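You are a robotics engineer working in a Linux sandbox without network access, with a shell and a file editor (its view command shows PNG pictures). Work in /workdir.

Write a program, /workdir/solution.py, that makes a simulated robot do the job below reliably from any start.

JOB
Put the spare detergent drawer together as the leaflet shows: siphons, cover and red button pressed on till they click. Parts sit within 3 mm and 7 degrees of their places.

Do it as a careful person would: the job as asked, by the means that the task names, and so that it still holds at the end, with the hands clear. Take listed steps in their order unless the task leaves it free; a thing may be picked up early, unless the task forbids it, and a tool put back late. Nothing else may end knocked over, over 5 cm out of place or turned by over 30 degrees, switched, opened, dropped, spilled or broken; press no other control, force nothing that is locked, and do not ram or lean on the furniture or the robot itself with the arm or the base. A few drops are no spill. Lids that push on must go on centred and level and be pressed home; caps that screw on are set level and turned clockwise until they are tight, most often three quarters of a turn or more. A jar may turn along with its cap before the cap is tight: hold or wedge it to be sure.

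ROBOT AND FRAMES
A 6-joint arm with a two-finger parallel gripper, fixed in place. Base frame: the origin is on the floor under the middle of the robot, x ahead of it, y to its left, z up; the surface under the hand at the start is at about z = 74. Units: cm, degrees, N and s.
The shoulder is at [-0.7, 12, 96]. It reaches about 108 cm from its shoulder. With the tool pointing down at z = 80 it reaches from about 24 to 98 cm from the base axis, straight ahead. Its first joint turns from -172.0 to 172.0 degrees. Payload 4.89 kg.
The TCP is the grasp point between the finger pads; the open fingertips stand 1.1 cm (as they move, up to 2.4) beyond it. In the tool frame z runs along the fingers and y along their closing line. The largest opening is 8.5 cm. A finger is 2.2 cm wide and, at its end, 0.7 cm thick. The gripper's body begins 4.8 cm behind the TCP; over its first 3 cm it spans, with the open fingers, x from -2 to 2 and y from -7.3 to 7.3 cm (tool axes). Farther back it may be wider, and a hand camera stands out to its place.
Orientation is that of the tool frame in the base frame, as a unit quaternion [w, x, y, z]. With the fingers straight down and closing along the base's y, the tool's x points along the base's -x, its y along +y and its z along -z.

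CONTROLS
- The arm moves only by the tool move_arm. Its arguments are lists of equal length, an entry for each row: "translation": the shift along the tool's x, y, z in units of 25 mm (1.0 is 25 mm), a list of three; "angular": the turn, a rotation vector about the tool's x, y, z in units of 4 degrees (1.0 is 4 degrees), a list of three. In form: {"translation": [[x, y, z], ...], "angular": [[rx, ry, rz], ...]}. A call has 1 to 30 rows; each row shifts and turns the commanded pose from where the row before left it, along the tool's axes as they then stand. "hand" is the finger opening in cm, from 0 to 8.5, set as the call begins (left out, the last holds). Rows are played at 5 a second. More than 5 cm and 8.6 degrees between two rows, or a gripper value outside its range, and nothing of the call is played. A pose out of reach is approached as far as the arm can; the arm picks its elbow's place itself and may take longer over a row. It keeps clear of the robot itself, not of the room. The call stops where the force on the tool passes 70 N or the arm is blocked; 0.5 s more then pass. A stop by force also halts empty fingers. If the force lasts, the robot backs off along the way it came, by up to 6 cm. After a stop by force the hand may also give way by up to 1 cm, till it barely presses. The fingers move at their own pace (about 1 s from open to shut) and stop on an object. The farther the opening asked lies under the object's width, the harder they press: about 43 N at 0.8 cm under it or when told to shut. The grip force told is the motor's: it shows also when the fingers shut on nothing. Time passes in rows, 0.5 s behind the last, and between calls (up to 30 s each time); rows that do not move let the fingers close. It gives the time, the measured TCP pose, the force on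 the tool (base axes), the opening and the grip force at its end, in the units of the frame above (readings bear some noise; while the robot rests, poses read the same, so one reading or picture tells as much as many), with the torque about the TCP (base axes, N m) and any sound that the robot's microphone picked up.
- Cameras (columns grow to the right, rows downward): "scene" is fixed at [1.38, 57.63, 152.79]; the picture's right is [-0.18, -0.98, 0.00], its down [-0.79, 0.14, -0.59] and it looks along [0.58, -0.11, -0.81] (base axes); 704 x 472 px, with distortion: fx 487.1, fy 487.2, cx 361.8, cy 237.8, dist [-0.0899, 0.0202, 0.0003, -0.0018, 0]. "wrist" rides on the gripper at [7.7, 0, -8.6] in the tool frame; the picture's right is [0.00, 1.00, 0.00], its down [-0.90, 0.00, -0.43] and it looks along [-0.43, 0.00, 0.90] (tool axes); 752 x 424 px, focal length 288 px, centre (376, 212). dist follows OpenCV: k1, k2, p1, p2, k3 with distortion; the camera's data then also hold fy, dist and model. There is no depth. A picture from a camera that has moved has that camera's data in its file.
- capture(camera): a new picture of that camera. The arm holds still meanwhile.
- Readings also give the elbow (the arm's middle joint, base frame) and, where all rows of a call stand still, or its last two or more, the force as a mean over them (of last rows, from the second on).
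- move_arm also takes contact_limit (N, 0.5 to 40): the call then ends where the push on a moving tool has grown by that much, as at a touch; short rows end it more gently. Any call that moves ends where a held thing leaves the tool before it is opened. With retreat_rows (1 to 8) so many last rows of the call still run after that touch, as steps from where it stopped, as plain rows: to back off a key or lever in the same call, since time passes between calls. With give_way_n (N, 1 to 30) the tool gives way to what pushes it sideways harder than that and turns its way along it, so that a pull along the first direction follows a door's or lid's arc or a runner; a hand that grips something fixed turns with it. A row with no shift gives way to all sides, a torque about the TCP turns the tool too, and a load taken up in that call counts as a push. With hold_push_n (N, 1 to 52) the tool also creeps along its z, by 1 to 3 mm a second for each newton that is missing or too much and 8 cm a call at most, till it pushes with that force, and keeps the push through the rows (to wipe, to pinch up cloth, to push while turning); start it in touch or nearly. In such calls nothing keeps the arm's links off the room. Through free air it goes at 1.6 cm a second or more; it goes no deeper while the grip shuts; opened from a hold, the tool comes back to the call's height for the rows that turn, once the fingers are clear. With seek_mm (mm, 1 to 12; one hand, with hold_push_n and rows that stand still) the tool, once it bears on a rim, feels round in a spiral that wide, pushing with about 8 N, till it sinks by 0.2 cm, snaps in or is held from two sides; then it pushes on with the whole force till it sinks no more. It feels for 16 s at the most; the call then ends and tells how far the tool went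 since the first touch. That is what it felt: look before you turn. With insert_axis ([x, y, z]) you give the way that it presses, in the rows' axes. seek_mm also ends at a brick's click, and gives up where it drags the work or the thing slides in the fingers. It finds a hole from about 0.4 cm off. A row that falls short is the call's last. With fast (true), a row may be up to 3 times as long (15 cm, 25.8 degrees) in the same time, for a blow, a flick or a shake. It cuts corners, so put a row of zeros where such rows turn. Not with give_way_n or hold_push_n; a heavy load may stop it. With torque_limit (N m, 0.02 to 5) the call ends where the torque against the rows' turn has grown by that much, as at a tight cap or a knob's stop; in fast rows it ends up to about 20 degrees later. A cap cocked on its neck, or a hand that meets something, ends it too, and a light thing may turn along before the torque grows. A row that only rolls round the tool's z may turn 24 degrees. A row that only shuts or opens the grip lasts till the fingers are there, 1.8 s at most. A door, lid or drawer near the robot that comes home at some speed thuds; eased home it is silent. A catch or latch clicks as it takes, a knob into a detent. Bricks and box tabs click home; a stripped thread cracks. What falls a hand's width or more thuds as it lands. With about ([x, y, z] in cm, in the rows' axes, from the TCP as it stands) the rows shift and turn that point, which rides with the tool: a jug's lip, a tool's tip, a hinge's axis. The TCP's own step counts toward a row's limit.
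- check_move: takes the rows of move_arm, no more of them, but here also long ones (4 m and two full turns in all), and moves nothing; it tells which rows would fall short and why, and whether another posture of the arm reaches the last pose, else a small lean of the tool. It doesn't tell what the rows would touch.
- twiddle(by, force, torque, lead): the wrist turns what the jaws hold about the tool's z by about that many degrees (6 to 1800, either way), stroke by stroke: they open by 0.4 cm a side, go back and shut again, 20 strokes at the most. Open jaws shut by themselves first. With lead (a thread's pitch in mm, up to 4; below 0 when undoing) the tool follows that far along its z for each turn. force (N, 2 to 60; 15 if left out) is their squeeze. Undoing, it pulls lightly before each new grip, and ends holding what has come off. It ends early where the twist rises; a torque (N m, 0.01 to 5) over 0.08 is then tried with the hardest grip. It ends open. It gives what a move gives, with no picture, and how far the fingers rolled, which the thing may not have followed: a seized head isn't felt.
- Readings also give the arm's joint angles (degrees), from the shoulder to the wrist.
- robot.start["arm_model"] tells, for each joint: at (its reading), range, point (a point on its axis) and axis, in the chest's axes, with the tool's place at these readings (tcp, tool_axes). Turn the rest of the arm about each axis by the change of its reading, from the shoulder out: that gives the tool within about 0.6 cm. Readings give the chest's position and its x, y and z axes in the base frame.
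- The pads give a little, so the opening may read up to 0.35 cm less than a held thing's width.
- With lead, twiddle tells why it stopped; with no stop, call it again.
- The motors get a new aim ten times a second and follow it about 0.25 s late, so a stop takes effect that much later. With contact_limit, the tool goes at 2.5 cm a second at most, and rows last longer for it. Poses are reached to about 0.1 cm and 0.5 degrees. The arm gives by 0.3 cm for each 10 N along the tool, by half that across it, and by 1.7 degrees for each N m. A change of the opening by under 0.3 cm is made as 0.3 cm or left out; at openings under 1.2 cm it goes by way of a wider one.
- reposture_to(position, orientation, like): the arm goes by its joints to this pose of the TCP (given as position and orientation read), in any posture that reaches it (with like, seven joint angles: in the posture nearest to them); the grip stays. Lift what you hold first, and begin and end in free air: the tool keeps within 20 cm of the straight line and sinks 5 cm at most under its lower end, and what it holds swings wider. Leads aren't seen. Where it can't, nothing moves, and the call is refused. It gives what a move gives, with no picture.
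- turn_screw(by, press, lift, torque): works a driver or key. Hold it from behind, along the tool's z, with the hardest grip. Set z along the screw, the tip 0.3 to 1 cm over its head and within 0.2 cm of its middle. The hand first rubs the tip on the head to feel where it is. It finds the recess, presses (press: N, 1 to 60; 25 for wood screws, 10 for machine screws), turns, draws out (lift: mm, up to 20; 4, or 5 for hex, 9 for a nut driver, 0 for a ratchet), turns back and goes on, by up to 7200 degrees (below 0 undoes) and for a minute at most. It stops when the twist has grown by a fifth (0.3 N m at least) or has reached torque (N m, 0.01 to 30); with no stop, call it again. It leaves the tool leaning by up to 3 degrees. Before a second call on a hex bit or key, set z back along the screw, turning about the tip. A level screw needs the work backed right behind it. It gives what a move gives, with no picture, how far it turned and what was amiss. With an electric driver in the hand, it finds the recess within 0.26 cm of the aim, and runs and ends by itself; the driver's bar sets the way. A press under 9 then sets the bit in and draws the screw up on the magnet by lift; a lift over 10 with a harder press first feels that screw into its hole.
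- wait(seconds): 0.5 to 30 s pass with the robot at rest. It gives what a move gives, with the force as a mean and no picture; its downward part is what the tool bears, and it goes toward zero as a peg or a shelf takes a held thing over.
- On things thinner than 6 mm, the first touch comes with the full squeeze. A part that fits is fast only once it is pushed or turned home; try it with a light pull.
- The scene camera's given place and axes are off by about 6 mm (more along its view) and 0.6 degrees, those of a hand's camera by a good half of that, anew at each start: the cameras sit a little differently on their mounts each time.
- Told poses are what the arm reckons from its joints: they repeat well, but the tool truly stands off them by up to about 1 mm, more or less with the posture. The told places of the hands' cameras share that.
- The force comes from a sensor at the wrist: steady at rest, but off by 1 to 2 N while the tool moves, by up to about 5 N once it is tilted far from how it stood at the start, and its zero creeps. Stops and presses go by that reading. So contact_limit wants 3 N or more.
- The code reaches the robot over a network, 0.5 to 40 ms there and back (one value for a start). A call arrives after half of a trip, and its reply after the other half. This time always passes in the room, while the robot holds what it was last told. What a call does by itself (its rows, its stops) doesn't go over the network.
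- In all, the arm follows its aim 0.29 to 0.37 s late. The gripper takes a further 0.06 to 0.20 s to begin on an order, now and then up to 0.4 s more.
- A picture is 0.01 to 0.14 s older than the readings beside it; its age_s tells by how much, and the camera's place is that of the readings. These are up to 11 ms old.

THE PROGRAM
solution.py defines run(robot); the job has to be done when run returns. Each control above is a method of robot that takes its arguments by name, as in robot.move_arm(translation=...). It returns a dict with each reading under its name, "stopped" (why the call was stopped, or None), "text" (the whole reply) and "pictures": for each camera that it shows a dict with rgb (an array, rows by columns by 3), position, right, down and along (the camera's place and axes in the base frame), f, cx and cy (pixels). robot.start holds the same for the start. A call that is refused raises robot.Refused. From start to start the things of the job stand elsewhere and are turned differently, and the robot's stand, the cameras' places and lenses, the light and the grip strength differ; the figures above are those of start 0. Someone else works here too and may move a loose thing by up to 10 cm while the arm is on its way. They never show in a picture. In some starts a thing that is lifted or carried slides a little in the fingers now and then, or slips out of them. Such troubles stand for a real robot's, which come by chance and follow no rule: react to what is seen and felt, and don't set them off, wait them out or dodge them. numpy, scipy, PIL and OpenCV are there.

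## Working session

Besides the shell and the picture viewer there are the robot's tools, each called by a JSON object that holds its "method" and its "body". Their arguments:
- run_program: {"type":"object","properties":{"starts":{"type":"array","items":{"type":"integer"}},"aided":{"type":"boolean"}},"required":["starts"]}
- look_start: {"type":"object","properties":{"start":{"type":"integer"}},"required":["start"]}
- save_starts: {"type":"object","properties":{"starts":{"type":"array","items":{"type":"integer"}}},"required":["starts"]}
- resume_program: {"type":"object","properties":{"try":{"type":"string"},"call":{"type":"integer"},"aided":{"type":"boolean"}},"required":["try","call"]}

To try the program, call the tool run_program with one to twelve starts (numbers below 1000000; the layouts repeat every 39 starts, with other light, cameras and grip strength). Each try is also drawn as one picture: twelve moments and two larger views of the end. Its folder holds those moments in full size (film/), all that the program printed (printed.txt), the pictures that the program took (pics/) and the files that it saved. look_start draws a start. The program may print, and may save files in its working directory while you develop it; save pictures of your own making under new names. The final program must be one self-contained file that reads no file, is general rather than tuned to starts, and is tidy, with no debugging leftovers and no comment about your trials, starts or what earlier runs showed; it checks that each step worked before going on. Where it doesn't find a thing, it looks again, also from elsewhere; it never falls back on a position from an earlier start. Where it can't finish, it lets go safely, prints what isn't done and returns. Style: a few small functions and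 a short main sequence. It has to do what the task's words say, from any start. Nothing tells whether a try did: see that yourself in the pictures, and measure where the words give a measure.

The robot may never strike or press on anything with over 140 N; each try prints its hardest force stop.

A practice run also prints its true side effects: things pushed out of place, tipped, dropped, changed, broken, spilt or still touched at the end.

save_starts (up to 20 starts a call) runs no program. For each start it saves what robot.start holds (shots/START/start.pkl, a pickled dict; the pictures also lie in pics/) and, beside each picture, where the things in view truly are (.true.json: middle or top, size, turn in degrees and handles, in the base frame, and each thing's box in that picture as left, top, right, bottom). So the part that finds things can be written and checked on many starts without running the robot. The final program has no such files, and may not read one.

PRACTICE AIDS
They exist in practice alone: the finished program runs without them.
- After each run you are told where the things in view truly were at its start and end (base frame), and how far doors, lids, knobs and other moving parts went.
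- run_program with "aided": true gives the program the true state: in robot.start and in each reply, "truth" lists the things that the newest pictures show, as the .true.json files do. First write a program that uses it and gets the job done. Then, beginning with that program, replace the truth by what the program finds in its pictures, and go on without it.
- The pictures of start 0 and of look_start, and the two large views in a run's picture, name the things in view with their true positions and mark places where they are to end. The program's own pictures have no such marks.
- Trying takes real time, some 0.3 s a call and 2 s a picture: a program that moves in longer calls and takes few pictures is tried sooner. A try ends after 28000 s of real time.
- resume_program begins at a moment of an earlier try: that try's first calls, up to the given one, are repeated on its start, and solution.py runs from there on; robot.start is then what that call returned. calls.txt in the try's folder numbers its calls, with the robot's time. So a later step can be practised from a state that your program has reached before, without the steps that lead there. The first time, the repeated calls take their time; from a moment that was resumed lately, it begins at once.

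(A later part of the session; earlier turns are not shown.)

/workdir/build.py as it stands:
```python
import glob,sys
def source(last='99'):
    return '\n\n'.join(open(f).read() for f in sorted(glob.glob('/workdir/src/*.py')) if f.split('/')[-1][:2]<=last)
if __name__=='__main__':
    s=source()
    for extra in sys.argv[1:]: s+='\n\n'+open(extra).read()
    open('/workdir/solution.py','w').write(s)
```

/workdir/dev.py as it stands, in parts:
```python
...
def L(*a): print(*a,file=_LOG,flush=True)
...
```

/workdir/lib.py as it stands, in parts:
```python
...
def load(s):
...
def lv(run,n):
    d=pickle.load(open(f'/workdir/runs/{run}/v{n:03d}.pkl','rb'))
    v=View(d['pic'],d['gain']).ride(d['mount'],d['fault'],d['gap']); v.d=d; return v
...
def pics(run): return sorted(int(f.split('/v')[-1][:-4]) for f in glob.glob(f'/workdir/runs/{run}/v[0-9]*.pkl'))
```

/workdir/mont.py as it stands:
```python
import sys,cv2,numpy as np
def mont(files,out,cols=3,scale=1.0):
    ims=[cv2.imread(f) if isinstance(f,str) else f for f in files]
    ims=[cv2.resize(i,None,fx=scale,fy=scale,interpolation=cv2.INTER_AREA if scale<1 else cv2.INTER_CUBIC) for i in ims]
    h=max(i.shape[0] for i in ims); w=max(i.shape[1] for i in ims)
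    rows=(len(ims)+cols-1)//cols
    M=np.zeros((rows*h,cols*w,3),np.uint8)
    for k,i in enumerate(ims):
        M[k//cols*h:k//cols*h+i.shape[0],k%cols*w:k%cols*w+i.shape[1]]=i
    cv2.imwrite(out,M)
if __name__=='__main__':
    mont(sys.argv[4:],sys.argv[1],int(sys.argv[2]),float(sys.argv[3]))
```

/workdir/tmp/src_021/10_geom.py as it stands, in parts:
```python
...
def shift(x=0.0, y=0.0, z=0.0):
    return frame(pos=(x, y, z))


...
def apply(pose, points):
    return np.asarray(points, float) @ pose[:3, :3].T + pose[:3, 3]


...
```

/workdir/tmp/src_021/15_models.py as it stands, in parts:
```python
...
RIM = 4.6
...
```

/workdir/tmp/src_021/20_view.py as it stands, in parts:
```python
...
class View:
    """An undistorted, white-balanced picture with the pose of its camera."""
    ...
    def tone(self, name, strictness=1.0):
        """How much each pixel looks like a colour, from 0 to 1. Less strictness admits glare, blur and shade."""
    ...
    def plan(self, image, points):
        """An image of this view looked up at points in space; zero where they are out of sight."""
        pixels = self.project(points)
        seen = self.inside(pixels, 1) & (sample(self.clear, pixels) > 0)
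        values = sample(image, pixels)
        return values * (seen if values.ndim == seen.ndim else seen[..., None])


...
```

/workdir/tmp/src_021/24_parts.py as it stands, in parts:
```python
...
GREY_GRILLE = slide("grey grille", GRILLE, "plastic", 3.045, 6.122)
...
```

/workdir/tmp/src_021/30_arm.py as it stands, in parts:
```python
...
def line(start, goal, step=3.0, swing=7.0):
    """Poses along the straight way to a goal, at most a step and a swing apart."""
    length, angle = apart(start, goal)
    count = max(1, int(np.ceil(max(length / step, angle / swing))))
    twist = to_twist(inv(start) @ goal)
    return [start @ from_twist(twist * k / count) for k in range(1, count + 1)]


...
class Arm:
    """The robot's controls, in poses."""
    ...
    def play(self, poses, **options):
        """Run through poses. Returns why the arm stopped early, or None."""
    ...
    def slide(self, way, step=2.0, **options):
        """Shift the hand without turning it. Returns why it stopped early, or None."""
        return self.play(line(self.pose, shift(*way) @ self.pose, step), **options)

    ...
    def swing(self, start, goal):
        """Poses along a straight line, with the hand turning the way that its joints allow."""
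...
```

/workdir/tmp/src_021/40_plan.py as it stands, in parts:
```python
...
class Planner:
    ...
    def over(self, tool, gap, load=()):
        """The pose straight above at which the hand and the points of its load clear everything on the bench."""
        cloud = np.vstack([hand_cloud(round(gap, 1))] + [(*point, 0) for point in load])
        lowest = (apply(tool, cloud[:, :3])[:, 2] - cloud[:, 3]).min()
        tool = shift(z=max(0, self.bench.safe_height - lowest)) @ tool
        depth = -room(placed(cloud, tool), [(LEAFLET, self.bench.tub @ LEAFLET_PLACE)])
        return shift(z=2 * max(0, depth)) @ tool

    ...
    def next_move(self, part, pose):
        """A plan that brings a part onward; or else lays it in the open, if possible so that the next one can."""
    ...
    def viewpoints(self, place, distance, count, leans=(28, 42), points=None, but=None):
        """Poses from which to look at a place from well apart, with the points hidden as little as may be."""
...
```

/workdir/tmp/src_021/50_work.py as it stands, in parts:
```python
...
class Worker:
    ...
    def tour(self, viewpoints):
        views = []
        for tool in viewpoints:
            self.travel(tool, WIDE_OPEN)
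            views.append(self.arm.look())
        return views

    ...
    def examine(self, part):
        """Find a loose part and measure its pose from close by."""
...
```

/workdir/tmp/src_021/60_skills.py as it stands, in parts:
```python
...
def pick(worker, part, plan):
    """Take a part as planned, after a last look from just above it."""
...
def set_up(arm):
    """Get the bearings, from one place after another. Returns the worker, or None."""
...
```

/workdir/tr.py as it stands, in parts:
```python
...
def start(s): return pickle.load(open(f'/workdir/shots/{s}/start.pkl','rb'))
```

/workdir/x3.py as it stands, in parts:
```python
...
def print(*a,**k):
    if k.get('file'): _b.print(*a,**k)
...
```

{"method": "run_program", "body": {"starts": [117,118,119,120,121,122,123,124,125,126,127,128]}}

```text
start 117: the program ran to its end; ended at 627 s after 298 calls; force stops 0; side effects: none; picture: runs/022_start117/film.png
truly, at the start (base frame, cm): teal liquid gate middle [42.5, 71.5, 78.0], turned -45.0 degrees; grey powder grille middle [68.0, 26.9, 78.0], turned -45.0 degrees; yellow gel insert middle [40.7, 64.1, 78.0], turned -138.0 degrees; drawer front panel middle [29.5, 48.6, 77.9], turned -168.0 degrees; blue siphon middle [43.5, 59.0, 77.0], turned -45.0 degrees; green siphon middle [48.6, 32.1, 74.9], turned 5.0 degrees; pale blue siphon cover middle [67.3, 39.7, 76.3], turned 63.0 degrees; red release button middle [81.0, 41.7, 76.3], turned -73.0 degrees
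truly, at the end (base frame, cm): teal liquid gate middle [56.0, 55.2, 78.4], turned -45.0 degrees; grey powder grille middle [62.1, 52.1, 78.4], turned -45.0 degrees; yellow gel insert middle [49.1, 48.2, 78.4], turned 135.0 degrees; drawer front panel middle [49.3, 43.6, 78.5], turned -45.0 degrees; blue siphon middle [54.0, 44.1, 77.5], turned -121.0 degrees; green siphon middle [58.3, 48.4, 77.5], turned -16.0 degrees; pale blue siphon cover middle [56.2, 46.2, 80.4], turned 135.0 degrees; red release button middle [60.2, 59.3, 79.3], turned -45.0 degrees; detergent drawer tub middle [56.5, 50.8, 77.4], turned -45.0 degrees; drawer work board middle [54.8, 49.1, 75.1], turned -45.0 degrees; drawer leaflet middle [73.4, 69.2, 87.3], turned -50.0 degrees
The drawer is put together.

start 118: the program ran to its end; ended at 726 s after 339 calls; force stops 0; side effects: none; picture: runs/022_start118/film.png
truly, at the start (base frame, cm): teal liquid gate middle [49.5, 57.4, 78.0], turned -45.0 degrees; grey powder grille middle [75.0, 12.8, 78.0], turned -45.0 degrees; yellow gel insert middle [57.9, 48.3, 78.0], turned 108.0 degrees; drawer front panel middle [37.5, 33.6, 77.3], turned 129.0 degrees; blue siphon middle [48.4, 46.9, 76.0], turned -176.0 degrees; green siphon middle [64.8, 15.7, 76.0], turned 19.0 degrees; pale blue siphon cover middle [69.9, 24.0, 76.3], turned 123.0 degrees; red release button middle [80.7, 20.3, 76.3], turned -162.0 degrees; detergent drawer tub middle [63.6, 36.8, 77.4], turned -45.0 degrees; drawer work board middle [61.9, 35.0, 75.1], turned -45.0 degrees; drawer leaflet middle [82.4, 52.7, 87.3], turned -40.0 degrees
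truly, at the end (base frame, cm): teal liquid gate middle [63.2, 41.0, 78.4], turned -45.0 degrees; grey powder grille middle [69.2, 38.0, 78.4], turned -45.0 degrees; yellow gel insert middle [56.2, 34.1, 78.4], turned 135.0 degrees; drawer front panel middle [56.4, 29.5, 78.5], turned -45.0 degrees; blue siphon middle [61.1, 30.0, 77.5], turned -166.0 degrees; green siphon middle [65.4, 34.3, 77.5], turned -165.0 degrees; pale blue siphon cover middle [63.3, 32.1, 80.4], turned 135.0 degrees; red release button middle [67.3, 45.2, 79.3], turned 135.0 degrees; detergent drawer tub middle [63.6, 36.7, 77.4], turned -45.0 degrees; drawer work board middle [61.9, 35.0, 75.1], turned -45.0 degrees; drawer leaflet middle [82.4, 52.7, 87.3], turned -40.0 degrees
The drawer is put together.

start 119: the program ran to its end; ended at 990 s after 449 calls; force stops 0; side effects: none; picture: runs/022_start119/film.png
truly, at the start (base frame, cm): teal liquid gate middle [46.0, 68.0, 78.0], turned -45.0 degrees; grey powder grille middle [71.5, 23.4, 78.0], turned -45.0 degrees; yellow gel insert middle [54.4, 63.8, 78.0], turned 114.0 degrees; drawer front panel middle [28.3, 47.8, 75.2], turned 148.0 degrees; blue siphon middle [46.3, 62.9, 76.0], turned 15.0 degrees; green siphon middle [50.2, 36.3, 76.0], turned 38.0 degrees; pale blue siphon cover middle [73.2, 37.2, 76.3], turned -45.0 degrees; red release button middle [92.2, 31.2, 75.0], turned -118.0 degrees; detergent drawer tub middle [60.0, 47.4, 77.4], turned -45.0 degrees; drawer work board middle [58.3, 45.6, 75.1], turned -45.0 degrees
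truly, at the end (base frame, cm): teal liquid gate middle [59.6, 51.7, 78.4], turned -45.0 degrees; grey powder grille middle [65.6, 48.7, 78.4], turned -45.0 degrees; yellow gel insert middle [52.6, 44.7, 78.4], turned 135.0 degrees; drawer front panel middle [52.8, 40.1, 78.5], turned -45.0 degrees; blue siphon middle [57.5, 40.6, 77.5], turned 76.0 degrees; green siphon middle [61.9, 44.9, 77.5], turned 14.0 degrees; pale blue siphon cover middle [59.7, 42.7, 80.4], turned -45.0 degrees; red release button middle [63.7, 55.8, 79.3], turned -45.0 degrees; detergent drawer tub middle [60.1, 47.3, 77.4], turned -45.0 degrees; drawer work board middle [58.3, 45.6, 75.1], turned -45.0 degrees; drawer leaflet middle [74.9, 66.3, 87.3], turned -44.0 degrees
green siphon: stopped in row 5: the held thing left the tool; the commanded pose is now the measured one; trying again
red button: stopped in row 16: the held thing left the tool; the commanded pose is now the measured one; trying again
front panel: stopped in row 5: the held thing left the tool; the commanded pose is now the measured one; trying again
The drawer is put together.

start 120: the program ran to its end; ended at 683 s after 332 calls; force stops 0; side effects: none; picture: runs/022_start120/film.png
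truly, at the start (base frame, cm): teal liquid gate middle [56.6, 57.3, 78.0], turned -45.0 degrees; grey powder grille middle [82.1, 12.8, 78.0], turned -45.0 degrees; yellow gel insert middle [64.8, 51.4, 78.0], turned 82.0 degrees; drawer front panel middle [43.1, 36.1, 78.0], turned 87.0 degrees; blue siphon middle [62.7, 43.5, 76.0], turned -77.0 degrees; green siphon middle [76.4, 14.9, 76.0], turned -56.0 degrees; pale blue siphon cover middle [83.8, 26.5, 76.3], turned -45.0 degrees; red release button middle [87.0, 15.3, 76.3], turned 49.0 degrees; detergent drawer tub middle [70.7, 36.7, 77.4], turned -45.0 degrees; drawer work board middle [68.9, 35.0, 75.1], turned -45.0 degrees
truly, at the end (base frame, cm): teal liquid gate middle [70.2, 41.1, 78.4], turned -45.0 degrees; grey powder grille middle [76.3, 38.0, 78.4], turned -45.0 degrees; yellow gel insert middle [63.2, 34.1, 78.4], turned 135.0 degrees; drawer front panel middle [63.5, 29.5, 78.5], turned -45.0 degrees; blue siphon middle [68.2, 30.0, 77.5], turned -52.0 degrees; green siphon middle [72.5, 34.3, 77.5], turned -164.0 degrees; pale blue siphon cover middle [70.3, 32.1, 80.4], turned -45.0 degrees; red release button middle [74.3, 45.1, 79.3], turned 135.0 degrees; detergent drawer tub middle [70.7, 36.7, 77.4], turned -45.0 degrees; drawer work board middle [68.9, 35.0, 75.1], turned -45.0 degrees; drawer leaflet middle [86.7, 54.9, 87.3], turned -41.0 degrees
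The drawer is put together.

start 121: the program ran to its end; ended at 1005 s after 464 calls; force stops 0; side effects: none; picture: runs/022_start121/film.png
truly, at the start (base frame, cm): teal liquid gate middle [49.6, 71.5, 78.0], turned -45.0 degrees; grey powder grille middle [75.0, 26.9, 78.0], turned -45.0 degrees; yellow gel insert middle [54.9, 60.9, 78.0], turned -19.0 degrees; drawer front panel middle [32.1, 52.1, 75.2], turned -38.0 degrees; blue siphon middle [51.8, 55.4, 76.0], turned -130.0 degrees; green siphon middle [67.2, 29.1, 76.0], turned 122.0 degrees; pale blue siphon cover middle [75.9, 39.0, 76.3], turned -154.0 degrees; red release button middle [68.4, 34.8, 76.3], turned -171.0 degrees
truly, at the end (base frame, cm): teal liquid gate middle [63.1, 55.2, 78.4], turned -45.0 degrees; grey powder grille middle [69.2, 52.1, 78.4], turned -45.0 degrees; yellow gel insert middle [56.2, 48.2, 78.4], turned -45.0 degrees; drawer front panel middle [56.4, 43.6, 78.5], turned -45.0 degrees; blue siphon middle [61.1, 44.1, 77.5], turned -166.0 degrees; green siphon middle [65.4, 48.4, 77.5], turned -16.0 degrees; pale blue siphon cover middle [63.3, 46.2, 80.4], turned 135.0 degrees; red release button middle [67.3, 59.3, 79.3], turned -45.0 degrees; detergent drawer tub middle [63.6, 50.8, 77.4], turned -45.0 degrees; drawer work board middle [61.9, 49.1, 75.1], turned -45.0 degrees; drawer leaflet middle [77.5, 73.7, 87.3], turned -43.0 degrees
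red button: stopped in row 6: the held thing left the tool; the commanded pose is now the measured one; trying again
front panel: the fingers missed the front panel; trying again
The drawer is put together.

start 122: the program ran to its end; ended at 804 s after 381 calls; force stops 0; side effects: none; picture: runs/022_start122/film.png
truly, at the start (base frame, cm): teal liquid gate middle [42.5, 71.5, 78.0], turned -45.0 degrees; grey powder grille middle [68.0, 26.9, 78.0], turned -45.0 degrees; yellow gel insert middle [41.9, 63.1, 78.0], turned -59.0 degrees; drawer front panel middle [34.9, 57.6, 78.4], turned -45.0 degrees; blue siphon middle [53.5, 62.9, 76.0], turned 110.0 degrees; green siphon middle [52.6, 30.7, 75.5], turned -99.0 degrees; pale blue siphon cover middle [65.0, 39.5, 76.3], turned 151.0 degrees; red release button middle [76.1, 32.2, 76.3], turned 8.0 degrees; detergent drawer tub middle [56.5, 50.9, 77.4], turned -45.0 degrees; drawer work board middle [54.8, 49.1, 75.1], turned -45.0 degrees
truly, at the end (base frame, cm): teal liquid gate middle [56.1, 55.2, 78.4], turned -45.0 degrees; grey powder grille middle [62.1, 52.1, 78.4], turned -45.0 degrees; yellow gel insert middle [49.1, 48.2, 78.4], turned -45.0 degrees; drawer front panel middle [49.3, 43.6, 78.5], turned -45.0 degrees; blue siphon middle [54.0, 44.1, 77.5], turned -148.0 degrees; green siphon middle [58.3, 48.4, 77.5], turned 16.0 degrees; pale blue siphon cover middle [56.2, 46.2, 80.4], turned 135.0 degrees; red release button middle [60.2, 59.3, 79.3], turned -45.0 degrees; detergent drawer tub middle [56.5, 50.8, 77.4], turned -45.0 degrees; drawer work board middle [54.8, 49.1, 75.1], turned -45.0 degrees; drawer leaflet middle [75.2, 66.9, 87.3],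 turned -49.0 degrees
front panel: stopped in row 6: the held thing left the tool; the commanded pose is now the measured one; trying again
yellow insert: the yellow insert has moved; trying again
The drawer is put together.

start 123: the program ran to its end; ended at 742 s after 348 calls; force stops 0; side effects: none; picture: runs/022_start123/film.png
truly, at the start (base frame, cm): teal liquid gate middle [53.1, 75.0, 78.0], turned -45.0 degrees; grey powder grille middle [78.5, 30.5, 78.0], turned -45.0 degrees; yellow gel insert middle [60.6, 71.3, 78.0], turned 5.0 degrees; drawer front panel middle [50.8, 54.2, 78.4], turned -138.0 degrees; blue siphon middle [50.8, 61.9, 76.0], turned 146.0 degrees; green siphon middle [67.0, 25.1, 74.9], turned 77.0 degrees; pale blue siphon cover middle [80.2, 44.2, 76.3], turned -45.0 degrees; red release button middle [87.3, 41.8, 76.3], turned 51.0 degrees
truly, at the end (base frame, cm): teal liquid gate middle [66.6, 58.8, 78.4], turned -45.0 degrees; grey powder grille middle [72.6, 55.8, 78.4], turned -45.0 degrees; yellow gel insert middle [59.6, 51.9, 78.4], turned -45.0 degrees; drawer front panel middle [59.9, 47.3, 78.5], turned -45.0 degrees; blue siphon middle [64.6, 47.7, 77.5], turned -29.0 degrees; green siphon middle [68.9, 52.0, 77.5], turned 30.0 degrees; pale blue siphon cover middle [66.8, 49.8, 80.4], turned -45.0 degrees; red release button middle [70.7, 62.9, 79.3], turned 135.0 degrees; detergent drawer tub middle [67.1, 54.5, 77.4], turned -45.0 degrees; drawer work board middle [65.4, 52.7, 75.1], turned -45.0 degrees; drawer leaflet middle [83.9, 73.4, 87.3], turned -46.0 degrees
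siphon cover: the fingers missed the siphon cover; trying again
The drawer is put together.

start 124: the program ran to its end; ended at 992 s after 452 calls; force stops 0; side effects: none; picture: runs/022_start124/film.png
truly, at the start (base frame, cm): teal liquid gate middle [56.6, 71.5, 78.0], turned -45.0 degrees; grey powder grille middle [82.1, 27.0, 78.0], turned -45.0 degrees; yellow gel insert middle [65.6, 65.1, 78.0], turned -1.0 degrees; drawer front panel middle [38.1, 52.9, 75.8], turned -25.0 degrees; blue siphon middle [56.0, 58.4, 76.0], turned -180.0 degrees; green siphon middle [65.4, 36.8, 76.0], turned 105.0 degrees; pale blue siphon cover middle [86.7, 44.1, 76.3], turned -150.0 degrees; red release button middle [75.9, 34.3, 76.3], turned -99.0 degrees
truly, at the end (base frame, cm): teal liquid gate middle [70.2, 55.3, 78.4], turned -45.0 degrees; grey powder grille middle [76.2, 52.2, 78.4], turned -46.0 degrees; yellow gel insert middle [63.2, 48.3, 78.4], turned -45.0 degrees; drawer front panel middle [63.4, 43.8, 78.5], turned -45.0 degrees; blue siphon middle [68.1, 44.2, 77.5], turned 150.0 degrees; green siphon middle [72.5, 48.4, 77.5], turned 29.0 degrees; pale blue siphon cover middle [70.3, 46.3, 80.4], turned -45.0 degrees; red release button middle [74.4, 59.3, 79.3], turned 134.0 degrees; detergent drawer tub middle [70.7, 50.9, 77.4], turned -45.0 degrees; drawer work board middle [68.9, 49.2, 75.1], turned -45.0 degrees; drawer leaflet middle [87.3, 70.5, 87.3], turned -43.0 degrees
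grey grille: stopped in row 7: the held thing left the tool; the commanded pose is now the measured one; trying again
red button: stopped in row 7: the held thing left the tool; the commanded pose is now the measured one; trying again
The drawer is put together.

start 125: the program ran to its end; ended at 917 s after 424 calls; force stops 0; side effects: none; picture: runs/022_start125/film.png
truly, at the start (base frame, cm): teal liquid gate middle [49.6, 64.4, 78.0], turned -45.0 degrees; grey powder grille middle [75.0, 19.9, 78.0], turned -45.0 degrees; yellow gel insert middle [48.4, 57.3, 78.0], turned 133.0 degrees; drawer front panel middle [36.6, 41.1, 75.2], turned 148.0 degrees; blue siphon middle [52.9, 52.6, 76.0], turned -76.0 degrees; green siphon middle [62.2, 18.4, 74.9], turned -8.0 degrees; pale blue siphon cover middle [79.8, 31.7, 76.3], turned -9.0 degrees; red release button middle [91.6, 29.8, 76.3], turned 157.0 degrees
truly, at the end (base frame, cm): teal liquid gate middle [63.2, 48.2, 78.4], turned -45.0 degrees; grey powder grille middle [69.1, 45.1, 78.4], turned -45.0 degrees; yellow gel insert middle [56.2, 41.2, 78.4], turned 135.0 degrees; drawer front panel middle [56.4, 36.6, 78.5], turned -45.0 degrees; blue siphon middle [61.1, 37.1, 77.5], turned 128.0 degrees; green siphon middle [65.4, 41.4, 77.5], turned -133.0 degrees; pale blue siphon cover middle [63.3, 39.2, 80.4], turned -45.0 degrees; red release button middle [67.3, 52.3, 79.3], turned 135.0 degrees; detergent drawer tub middle [63.6, 43.8, 77.4], turned -45.0 degrees; drawer work board middle [61.9, 42.1, 75.1], turned -45.0 degrees; drawer leaflet middle [80.0, 62.4, 87.3], turned -44.0 degrees
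green siphon: stopped in row 7: the held thing left the tool; the commanded pose is now the measured one; trying again
green siphon: stopped in row 5: the held thing left the tool; the commanded pose is now the measured one; trying again
blue siphon: stopped in row 9: the held thing left the tool; the commanded pose is now the measured one; trying again
The drawer is put together.

start 126: the program ran to its end; ended at 738 s after 353 calls; force stops 0; side effects: none; picture: runs/022_start126/film.png
truly, at the start (base frame, cm): teal liquid gate middle [49.6, 71.5, 78.0], turned -45.0 degrees; grey powder grille middle [75.0, 26.9, 78.0], turned -45.0 degrees; yellow gel insert middle [55.7, 62.1, 78.0], turned -87.0 degrees; drawer front panel middle [38.5, 47.5, 75.9], turned -6.0 degrees; blue siphon middle [47.5, 58.4, 76.0], turned 145.0 degrees; green siphon middle [68.1, 29.7, 76.0], turned -135.0 degrees; pale blue siphon cover middle [76.7, 40.7, 76.3], turned -45.0 degrees; red release button middle [82.4, 36.6, 76.3], turned -179.0 degrees
truly, at the end (base frame, cm): teal liquid gate middle [63.1, 55.3, 78.4], turned -45.0 degrees; grey powder grille middle [69.2, 52.1, 78.4], turned -45.0 degrees; yellow gel insert middle [56.1, 48.3, 78.4], turned -45.0 degrees; drawer front panel middle [56.4, 43.6, 78.5], turned -45.0 degrees; blue siphon middle [61.1, 44.1, 77.5], turned -164.0 degrees; green siphon middle [65.4, 48.4, 77.5], turned 165.0 degrees; pale blue siphon cover middle [63.3, 46.3, 80.4], turned -45.0 degrees; red release button middle [67.3, 59.3, 79.3], turned 134.0 degrees; detergent drawer tub middle [63.6, 50.9, 77.4], turned -45.0 degrees; drawer work board middle [61.9, 49.1, 75.1], turned -45.0 degrees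; drawer leaflet middle [75.5, 73.5, 87.3], turned -50.0 degrees
siphon cover: the siphon cover has moved; trying again
The drawer is put together.

start 127: the program ran to its end; ended at 843 s after 389 calls; force stops 0; side effects: none; picture: runs/022_start127/film.png
truly, at the start (base frame, cm): teal liquid gate middle [42.5, 71.5, 78.0], turned -45.0 degrees; grey powder grille middle [68.0, 26.9, 78.0], turned -45.0 degrees; yellow gel insert middle [48.8, 65.8, 78.0], turned -45.0 degrees; drawer front panel middle [51.3, 35.4, 78.4], turned 141.0 degrees; blue siphon middle [36.9, 61.4, 76.0], turned -43.0 degrees; green siphon middle [63.2, 26.2, 76.0], turned 164.0 degrees; pale blue siphon cover middle [71.3, 39.9, 76.3], turned 128.0 degrees; red release button middle [79.8, 38.7, 76.3], turned -31.0 degrees
truly, at the end (base frame, cm): teal liquid gate middle [56.1, 55.3, 78.4], turned -45.0 degrees; grey powder grille middle [62.1, 52.2, 78.4], turned -45.0 degrees; yellow gel insert middle [49.1, 48.3, 78.4], turned -45.0 degrees; drawer front panel middle [49.4, 43.6, 78.5], turned -45.0 degrees; blue siphon middle [54.0, 44.1, 77.5], turned 167.0 degrees; green siphon middle [58.4, 48.4, 77.5], turned 7.0 degrees; pale blue siphon cover middle [56.2, 46.3, 80.4], turned 135.0 degrees; red release button middle [60.2, 59.3, 79.3], turned -45.0 degrees; detergent drawer tub middle [56.6, 50.9, 77.4], turned -45.0 degrees; drawer work board middle [54.8, 49.1, 75.1], turned -45.0 degrees; drawer leaflet middle [77.4, 65.8, 87.3], turned -45.0 degrees
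blue siphon: stopped in row 10: the held thing left the tool; the commanded pose is now the measured one; trying again
grey grille: stopped in row 3: the held thing left the tool; the commanded pose is now the measured one; trying again
The drawer is put together.

start 128: the program ran to its end; ended at 2577 s after 1308 calls; force stops 0; side effects: none; picture: runs/022_start128/film.png
truly, at the start (base frame, cm): teal liquid gate middle [49.6, 64.4, 78.0], turned -45.0 degrees; grey powder grille middle [75.0, 19.9, 78.0], turned -45.0 degrees; yellow gel insert middle [49.9, 52.5, 78.0], turned -174.0 degrees; drawer front panel middle [42.0, 50.5, 78.4], turned -45.0 degrees; blue siphon middle [53.8, 72.8, 74.9], turned 115.0 degrees; green siphon middle [66.1, 14.5, 74.9], turned -155.0 degrees; pale blue siphon cover middle [75.3, 36.0, 76.3], turned 130.0 degrees; red release button middle [88.0, 34.2, 76.3], turned 36.0 degrees; detergent drawer tub middle [63.6, 43.8, 77.4], turned -45.0 degrees; drawer work board middle [61.9, 42.1, 75.1], turned -45.0 degrees
truly, at the end (base frame, cm): teal liquid gate middle [49.6, 64.4, 78.0], turned -45.0 degrees; grey powder grille middle [70.0, 46.3, 79.9], turned 139.0 degrees; yellow gel insert middle [49.9, 52.5, 78.0], turned -174.0 degrees; drawer front panel middle [42.0, 50.5, 78.4], turned -45.0 degrees; blue siphon middle [61.1, 37.0, 77.5], turned 164.0 degrees; green siphon middle [65.4, 41.3, 77.5], turned -86.0 degrees; pale blue siphon cover middle [75.3, 36.0, 76.3], turned 130.0 degrees; red release button middle [88.0, 34.2, 76.3], turned 36.0 degrees; detergent drawer tub middle [63.6, 43.8, 77.4], turned -45.0 degrees; drawer work board middle [61.9, 42.1, 75.1], turned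 -45.0 degrees; drawer leaflet middle [78.8, 62.4, 87.3], turned -46.0 degrees
blue siphon: stopped in row 2: the held thing left the tool; the commanded pose is now the measured one; trying again
grey grille: stopped in row 10: the held thing left the tool; the commanded pose is now the measured one; trying again
grey grille: the grey grille has moved; trying again
grey grille: the grey grille is not to be seen; trying again
grey grille: the grey grille is not to be seen; trying again
grey grille: the grey grille is not to be seen; trying again
grey grille: the grey grille is not to be seen; trying again
grey grille: the grey grille is not to be seen; trying again
grey grille: the grey grille is not to be seen; trying again
grey grille: the grey grille is not to be seen; trying again
grey grille: the grey grille is not to be seen; trying again
grey grille: the grey grille is not to be seen; trying again
grey grille: the grey grille is not to be seen; trying again
grey grille: the grey grille has moved; trying again
grey grille: the grey grille is not to be seen; trying again
grey grille: the grey grille is not to be seen; trying again
grey grille: the grey grille is not to be seen; trying again
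Not done: grey grille, siphon cover, teal gate, red button, front panel, yellow insert.
```

```bash
cd /workdir; rm -rf tmp/src_022; cp -r src tmp/src_022; cp solution.py tmp/solution_022.py; ls runs/022_start128 runs/022_start128/pics | head -30; ls runs/022_start128/pics | wc -l; grep -n "left the tool" runs/022_start128/calls.txt | cut -c1-200; sed -n 140,175p runs/022_start128/calls.txt | cut -c1-170
```

```text
runs/022_start128:
calls.txt
film
film.png
pics
printed.txt
solution.py

runs/022_start128/pics:
000_scene.json
000_scene.png
000_wrist.json
000_wrist.png
003_scene.json
003_scene.png
004_wrist.json
004_wrist.png
006_wrist.json
006_wrist.png
009_wrist.json
009_wrist.png
012_wrist.json
012_wrist.png
016_wrist.json
016_wrist.png
019_wrist.json
019_wrist.png
021_wrist.json
021_wrist.png
030_wrist.json
1214
140 335.5 s capture
141 340.9 s move_arm
142 342.3 s move_arm
143 342.4 s capture
144 343.9 s move_arm
145 345.9 s move_arm
146 347.3 s move_arm
147 349.5 s move_arm
148 352.4 s move_arm
149 354.5 s move_arm
150 354.5 s capture
151 356.1 s move_arm
152 356.1 s capture
153 357.7 s move_arm
154 358.7 s move_arm
155 360.8 s move_arm
156 363.4 s move_arm
157 364.6 s move_arm
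158 366.5 s move_arm
159 367.7 s move_arm
160 368.9 s move_arm
161 370.2 s move_arm
162 373.5 s move_arm
163 374.7 s move_arm
164 376.4 s move_arm
165 378.0 s move_arm
166 379.6 s move_arm
167 380.6 s move_arm
168 385.2 s move_arm
169 385.2 s capture
170 390.1 s move_arm
171 390.1 s capture
172 396.1 s move_arm
173 396.2 s capture
174 397.7 s move_arm
175 399.7 s move_arm
```

View /workdir/runs/022_start128/film.png

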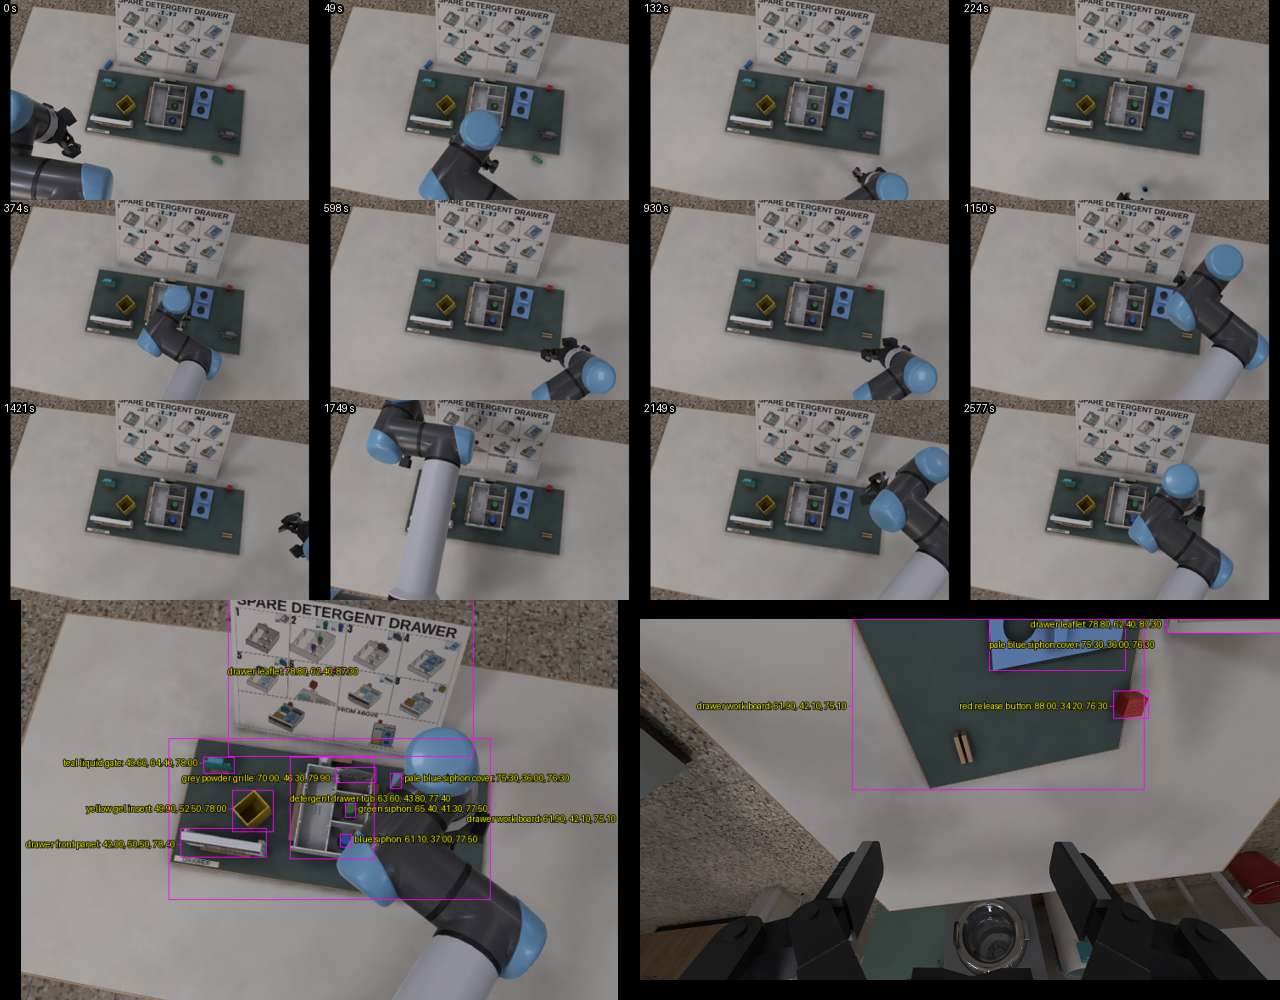

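```bash
cd /workdir && sed -n 175,215p runs/022_start128/calls.txt | tr '\n' ';'; ls runs/022_start128/pics | grep png | awk -F_ '$1>174 && $1<215' | tr '\n' ' '; python - <<'EOF'
import cv2,glob
from mont import mont
fs=[f for f in sorted(glob.glob('runs/022_start128/pics/*wrist.png')) if 174<int(f.split('/')[-1].split('_')[0])<205]
ims=[cv2.resize(cv2.imread(f)[:400,130:620],None,fx=1,fy=1) for f in fs[:8]]
mont(ims,'tmp/a.png',4,1); print(fs[:8])
EOF
```

```text
175 399.7 s move_arm;176 401.1 s move_arm;177 403.1 s move_arm;178 405.8 s move_arm;179 407.0 s move_arm;180 408.3 s move_arm;181 408.4 s capture;182 414.4 s move_arm;183 414.5 s capture;184 424.3 s move_arm;185 424.4 s capture;186 427.2 s move_arm;187 427.2 s capture;188 433.9 s move_arm;189 435.9 s move_arm;190 435.9 s capture;191 441.9 s move_arm;192 441.9 s capture;193 445.1 s move_arm;194 445.1 s capture;195 447.8 s move_arm;196 447.8 s capture;197 450.5 s move_arm;198 450.5 s capture;199 455.1 s move_arm;200 455.1 s capture;201 458.0 s move_arm;202 458.0 s capture;203 461.2 s move_arm;204 461.3 s capture;205 464.1 s move_arm;206 464.1 s capture;207 468.8 s move_arm;208 468.9 s capture;209 474.4 s move_arm;210 474.4 s capture;211 477.6 s move_arm;212 477.6 s capture;213 480.3 s move_arm;214 480.4 s capture;215 482.9 s move_arm;180_wrist.png 182_wrist.png 200_wrist.png 202_wrist.png 205_wrist.png 213_wrist.png ['runs/022_start128/pics/180_wrist.png', 'runs/022_start128/pics/182_wrist.png', 'runs/022_start128/pics/200_wrist.png', 'runs/022_start128/pics/202_wrist.png']
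```

View /workdir/tmp/a.png

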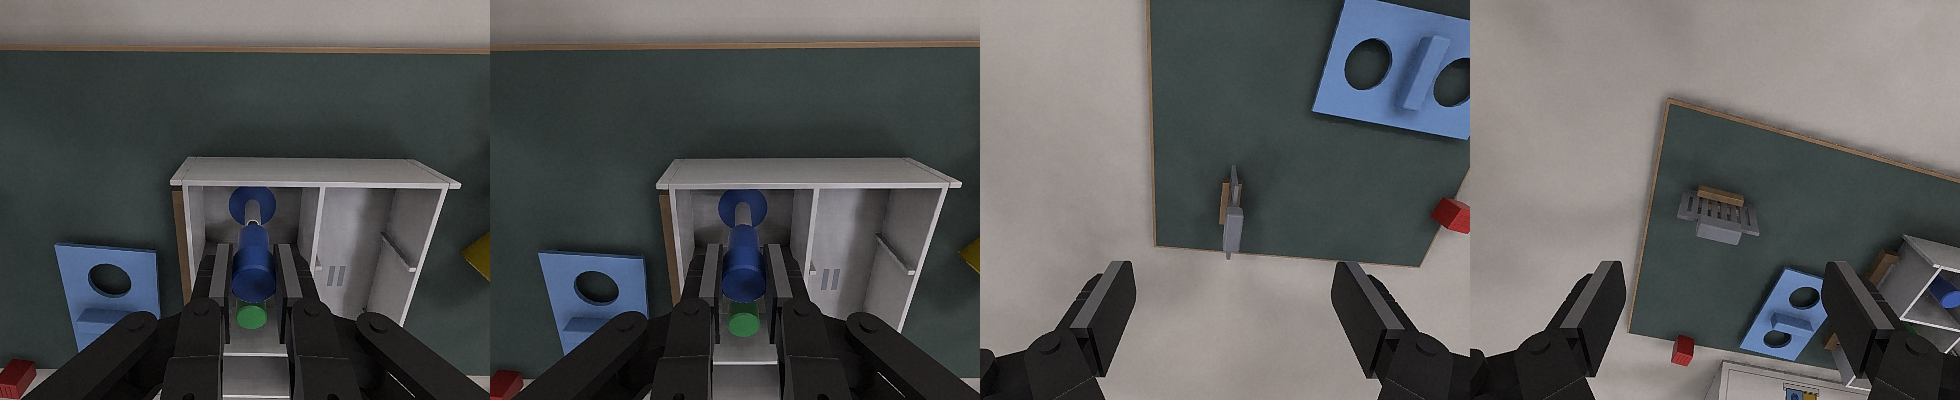

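```bash
cd /workdir && python - <<'EOF'
import cv2,glob
from mont import mont
fs=sorted(glob.glob('runs/022_start128/pics/*wrist.png'),key=lambda f:int(f.split('/')[-1].split('_')[0]))
fs=[f for f in fs if int(f.split('/')[-1].split('_')[0])>=205][:8]
ims=[cv2.convertScaleAbs(cv2.imread(f)[20:340,180:570],alpha=1.35) for f in fs]
mont([cv2.resize(i,None,fx=1.25,fy=1.25,interpolation=cv2.INTER_CUBIC) for i in ims],'tmp/a.png',4,1); print([f.split('/')[-1] for f in fs])
EOF
cat runs/022_start128/pics/213_wrist.json | head -c 600
```

```text
['205_wrist.png', '213_wrist.png', '215_wrist.png', '218_wrist.png', '220_wrist.png', '223_wrist.png', '225_wrist.png', '227_wrist.png']
{"position": [60.89, 52.11, 98.37], "right": [0.6438, 0.7653, -0.0003], "down": [0.6749, -0.5677, 0.4714], "along": [0.3606, -0.3037, -0.8819], "f": 288.0, "cx": 376.0, "cy": 212.0, "age_s": 0.028}
```

View /workdir/tmp/a.png

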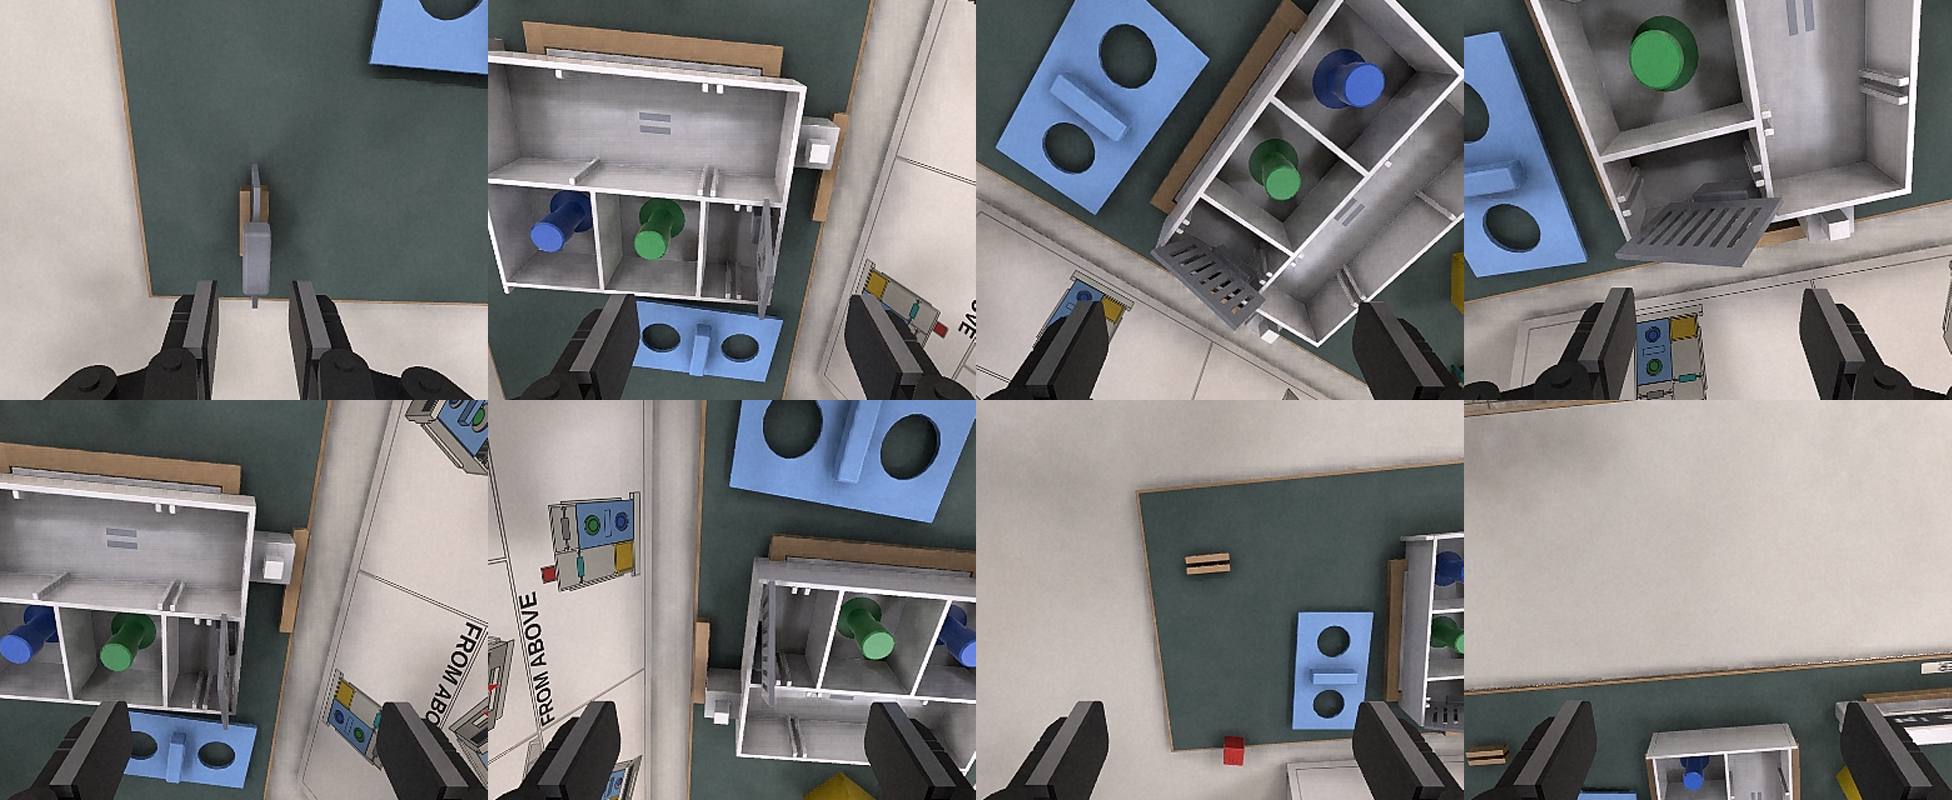

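```bash
cd /workdir && cat > t38.py <<'EOF'
from lib import *
from PIL import Image
def raw(run,n,gain=None):
    j=json.load(open(f'runs/{run}/pics/{n:03d}_wrist.json')); j['rgb']=np.array(Image.open(f'runs/{run}/pics/{n:03d}_wrist.png').convert('RGB')); return View(j,gain)
g=raw('022_start128',6).gain
V=[raw('022_start128',n,g) for n in (215,218,223)]
V+=[lv('020_start26',n) for n in [k for k in pics('020_start26') if k>947][:1]]
ims=[]
for kind in range(4):
  for v in V:
    sm=cv2.GaussianBlur(v.rgb,(0,0),1.0); h,s,val=cv2.split(cv2.cvtColor(sm,cv2.COLOR_RGB2HSV))
    blue=np.log((sm[...,2]+.01)/(sm[...,0]+.01))
    im=[np.clip(v.rgb[...,::-1]*300,0,255),np.dstack([255*v.tone('plastic')]*3),cv2.applyColorMap(np.clip(128+blue*500,0,255).astype(np.uint8),cv2.COLORMAP_JET),cv2.applyColorMap(np.clip(val*255,0,255).astype(np.uint8),cv2.COLORMAP_JET)][kind]
    ims.append(im.astype(np.uint8)[20:340,150:600])
mont(ims,'tmp/a.png',4,1)
EOF
python t38.py
```

```text
(no output)
```

View /workdir/tmp/a.png

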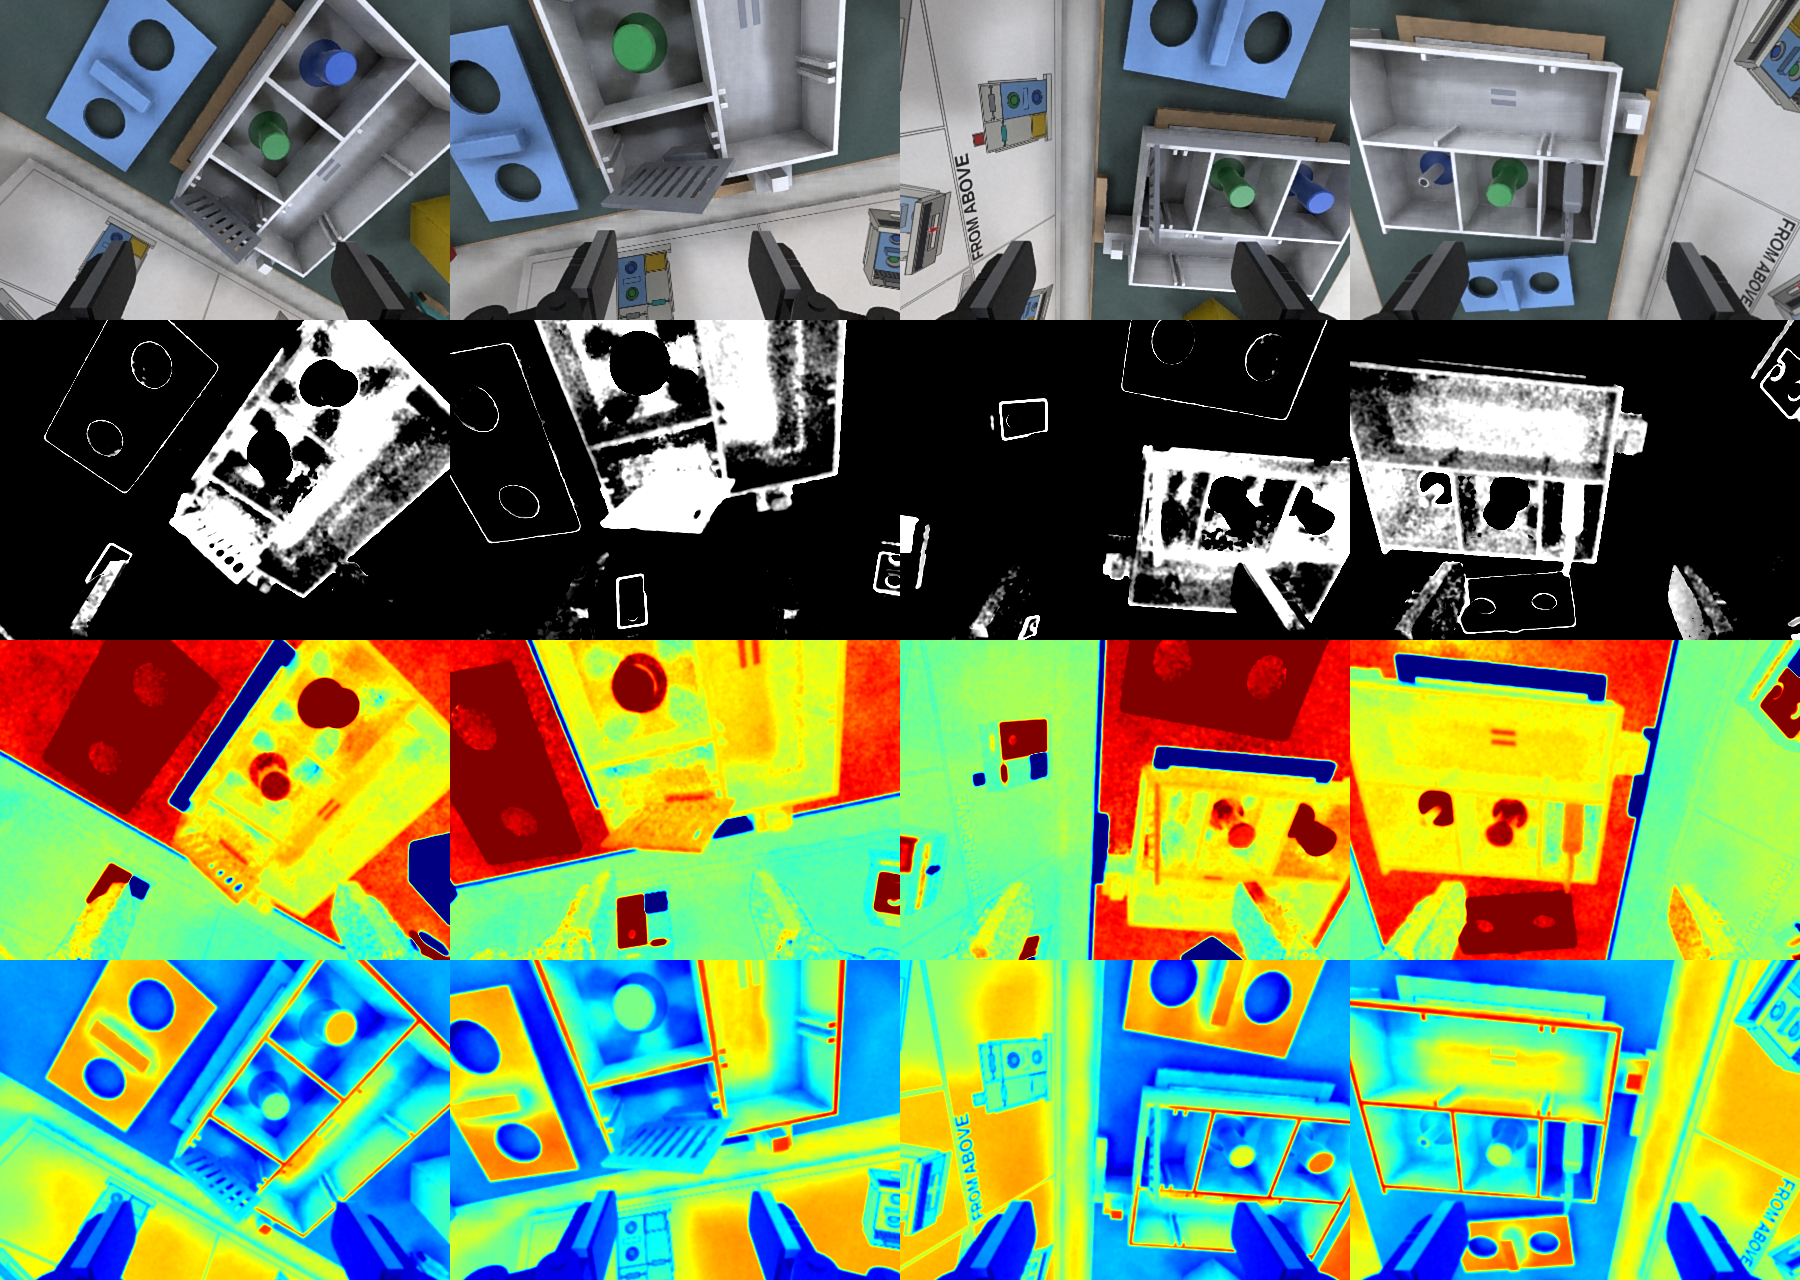

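```bash
cd /workdir && cat > x4.py <<'EOF'
def _run(robot):
    rng=np.random.default_rng(int(np.asarray(robot.start['pictures']['wrist']['rgb']).sum()))
    w=set_up(Arm(robot)); arm=w.arm; part=GREY_GRILLE
    w.examine(part); plan=w.planner.next_move(part,w.bench.poses[part]); pick(w,part,plan)
    goal=shift(*(w.bench.tub[:3,:3]@(rng.uniform(-1,3.5),rng.uniform(-4,1),0)))@w.over(plan.target@plan.grasp)
    way=arm.swing(arm.pose,goal); poses=[arm.pose]
    for p in way: poses+=line(poses[-1],p,4,8)
    k=int(rng.integers(1,4))
    try:
        arm.play(poses[1:-k]); arm.play(poses[-k:],hand=2.5)
    except Trouble: pass
    w.held=None; w.bench.poses.pop(part,None); arm.slide(3*Z)
    L('DROPPED')
    mid=apply(w.bench.tub,(3,3,RIM))
    w.tour(w.planner.viewpoints(mid,23,4,(42,28))+w.planner.viewpoints(mid,25,2,(55,48)))
EOF
python build.py dev.py x4.py
```

```text
(no output)
```

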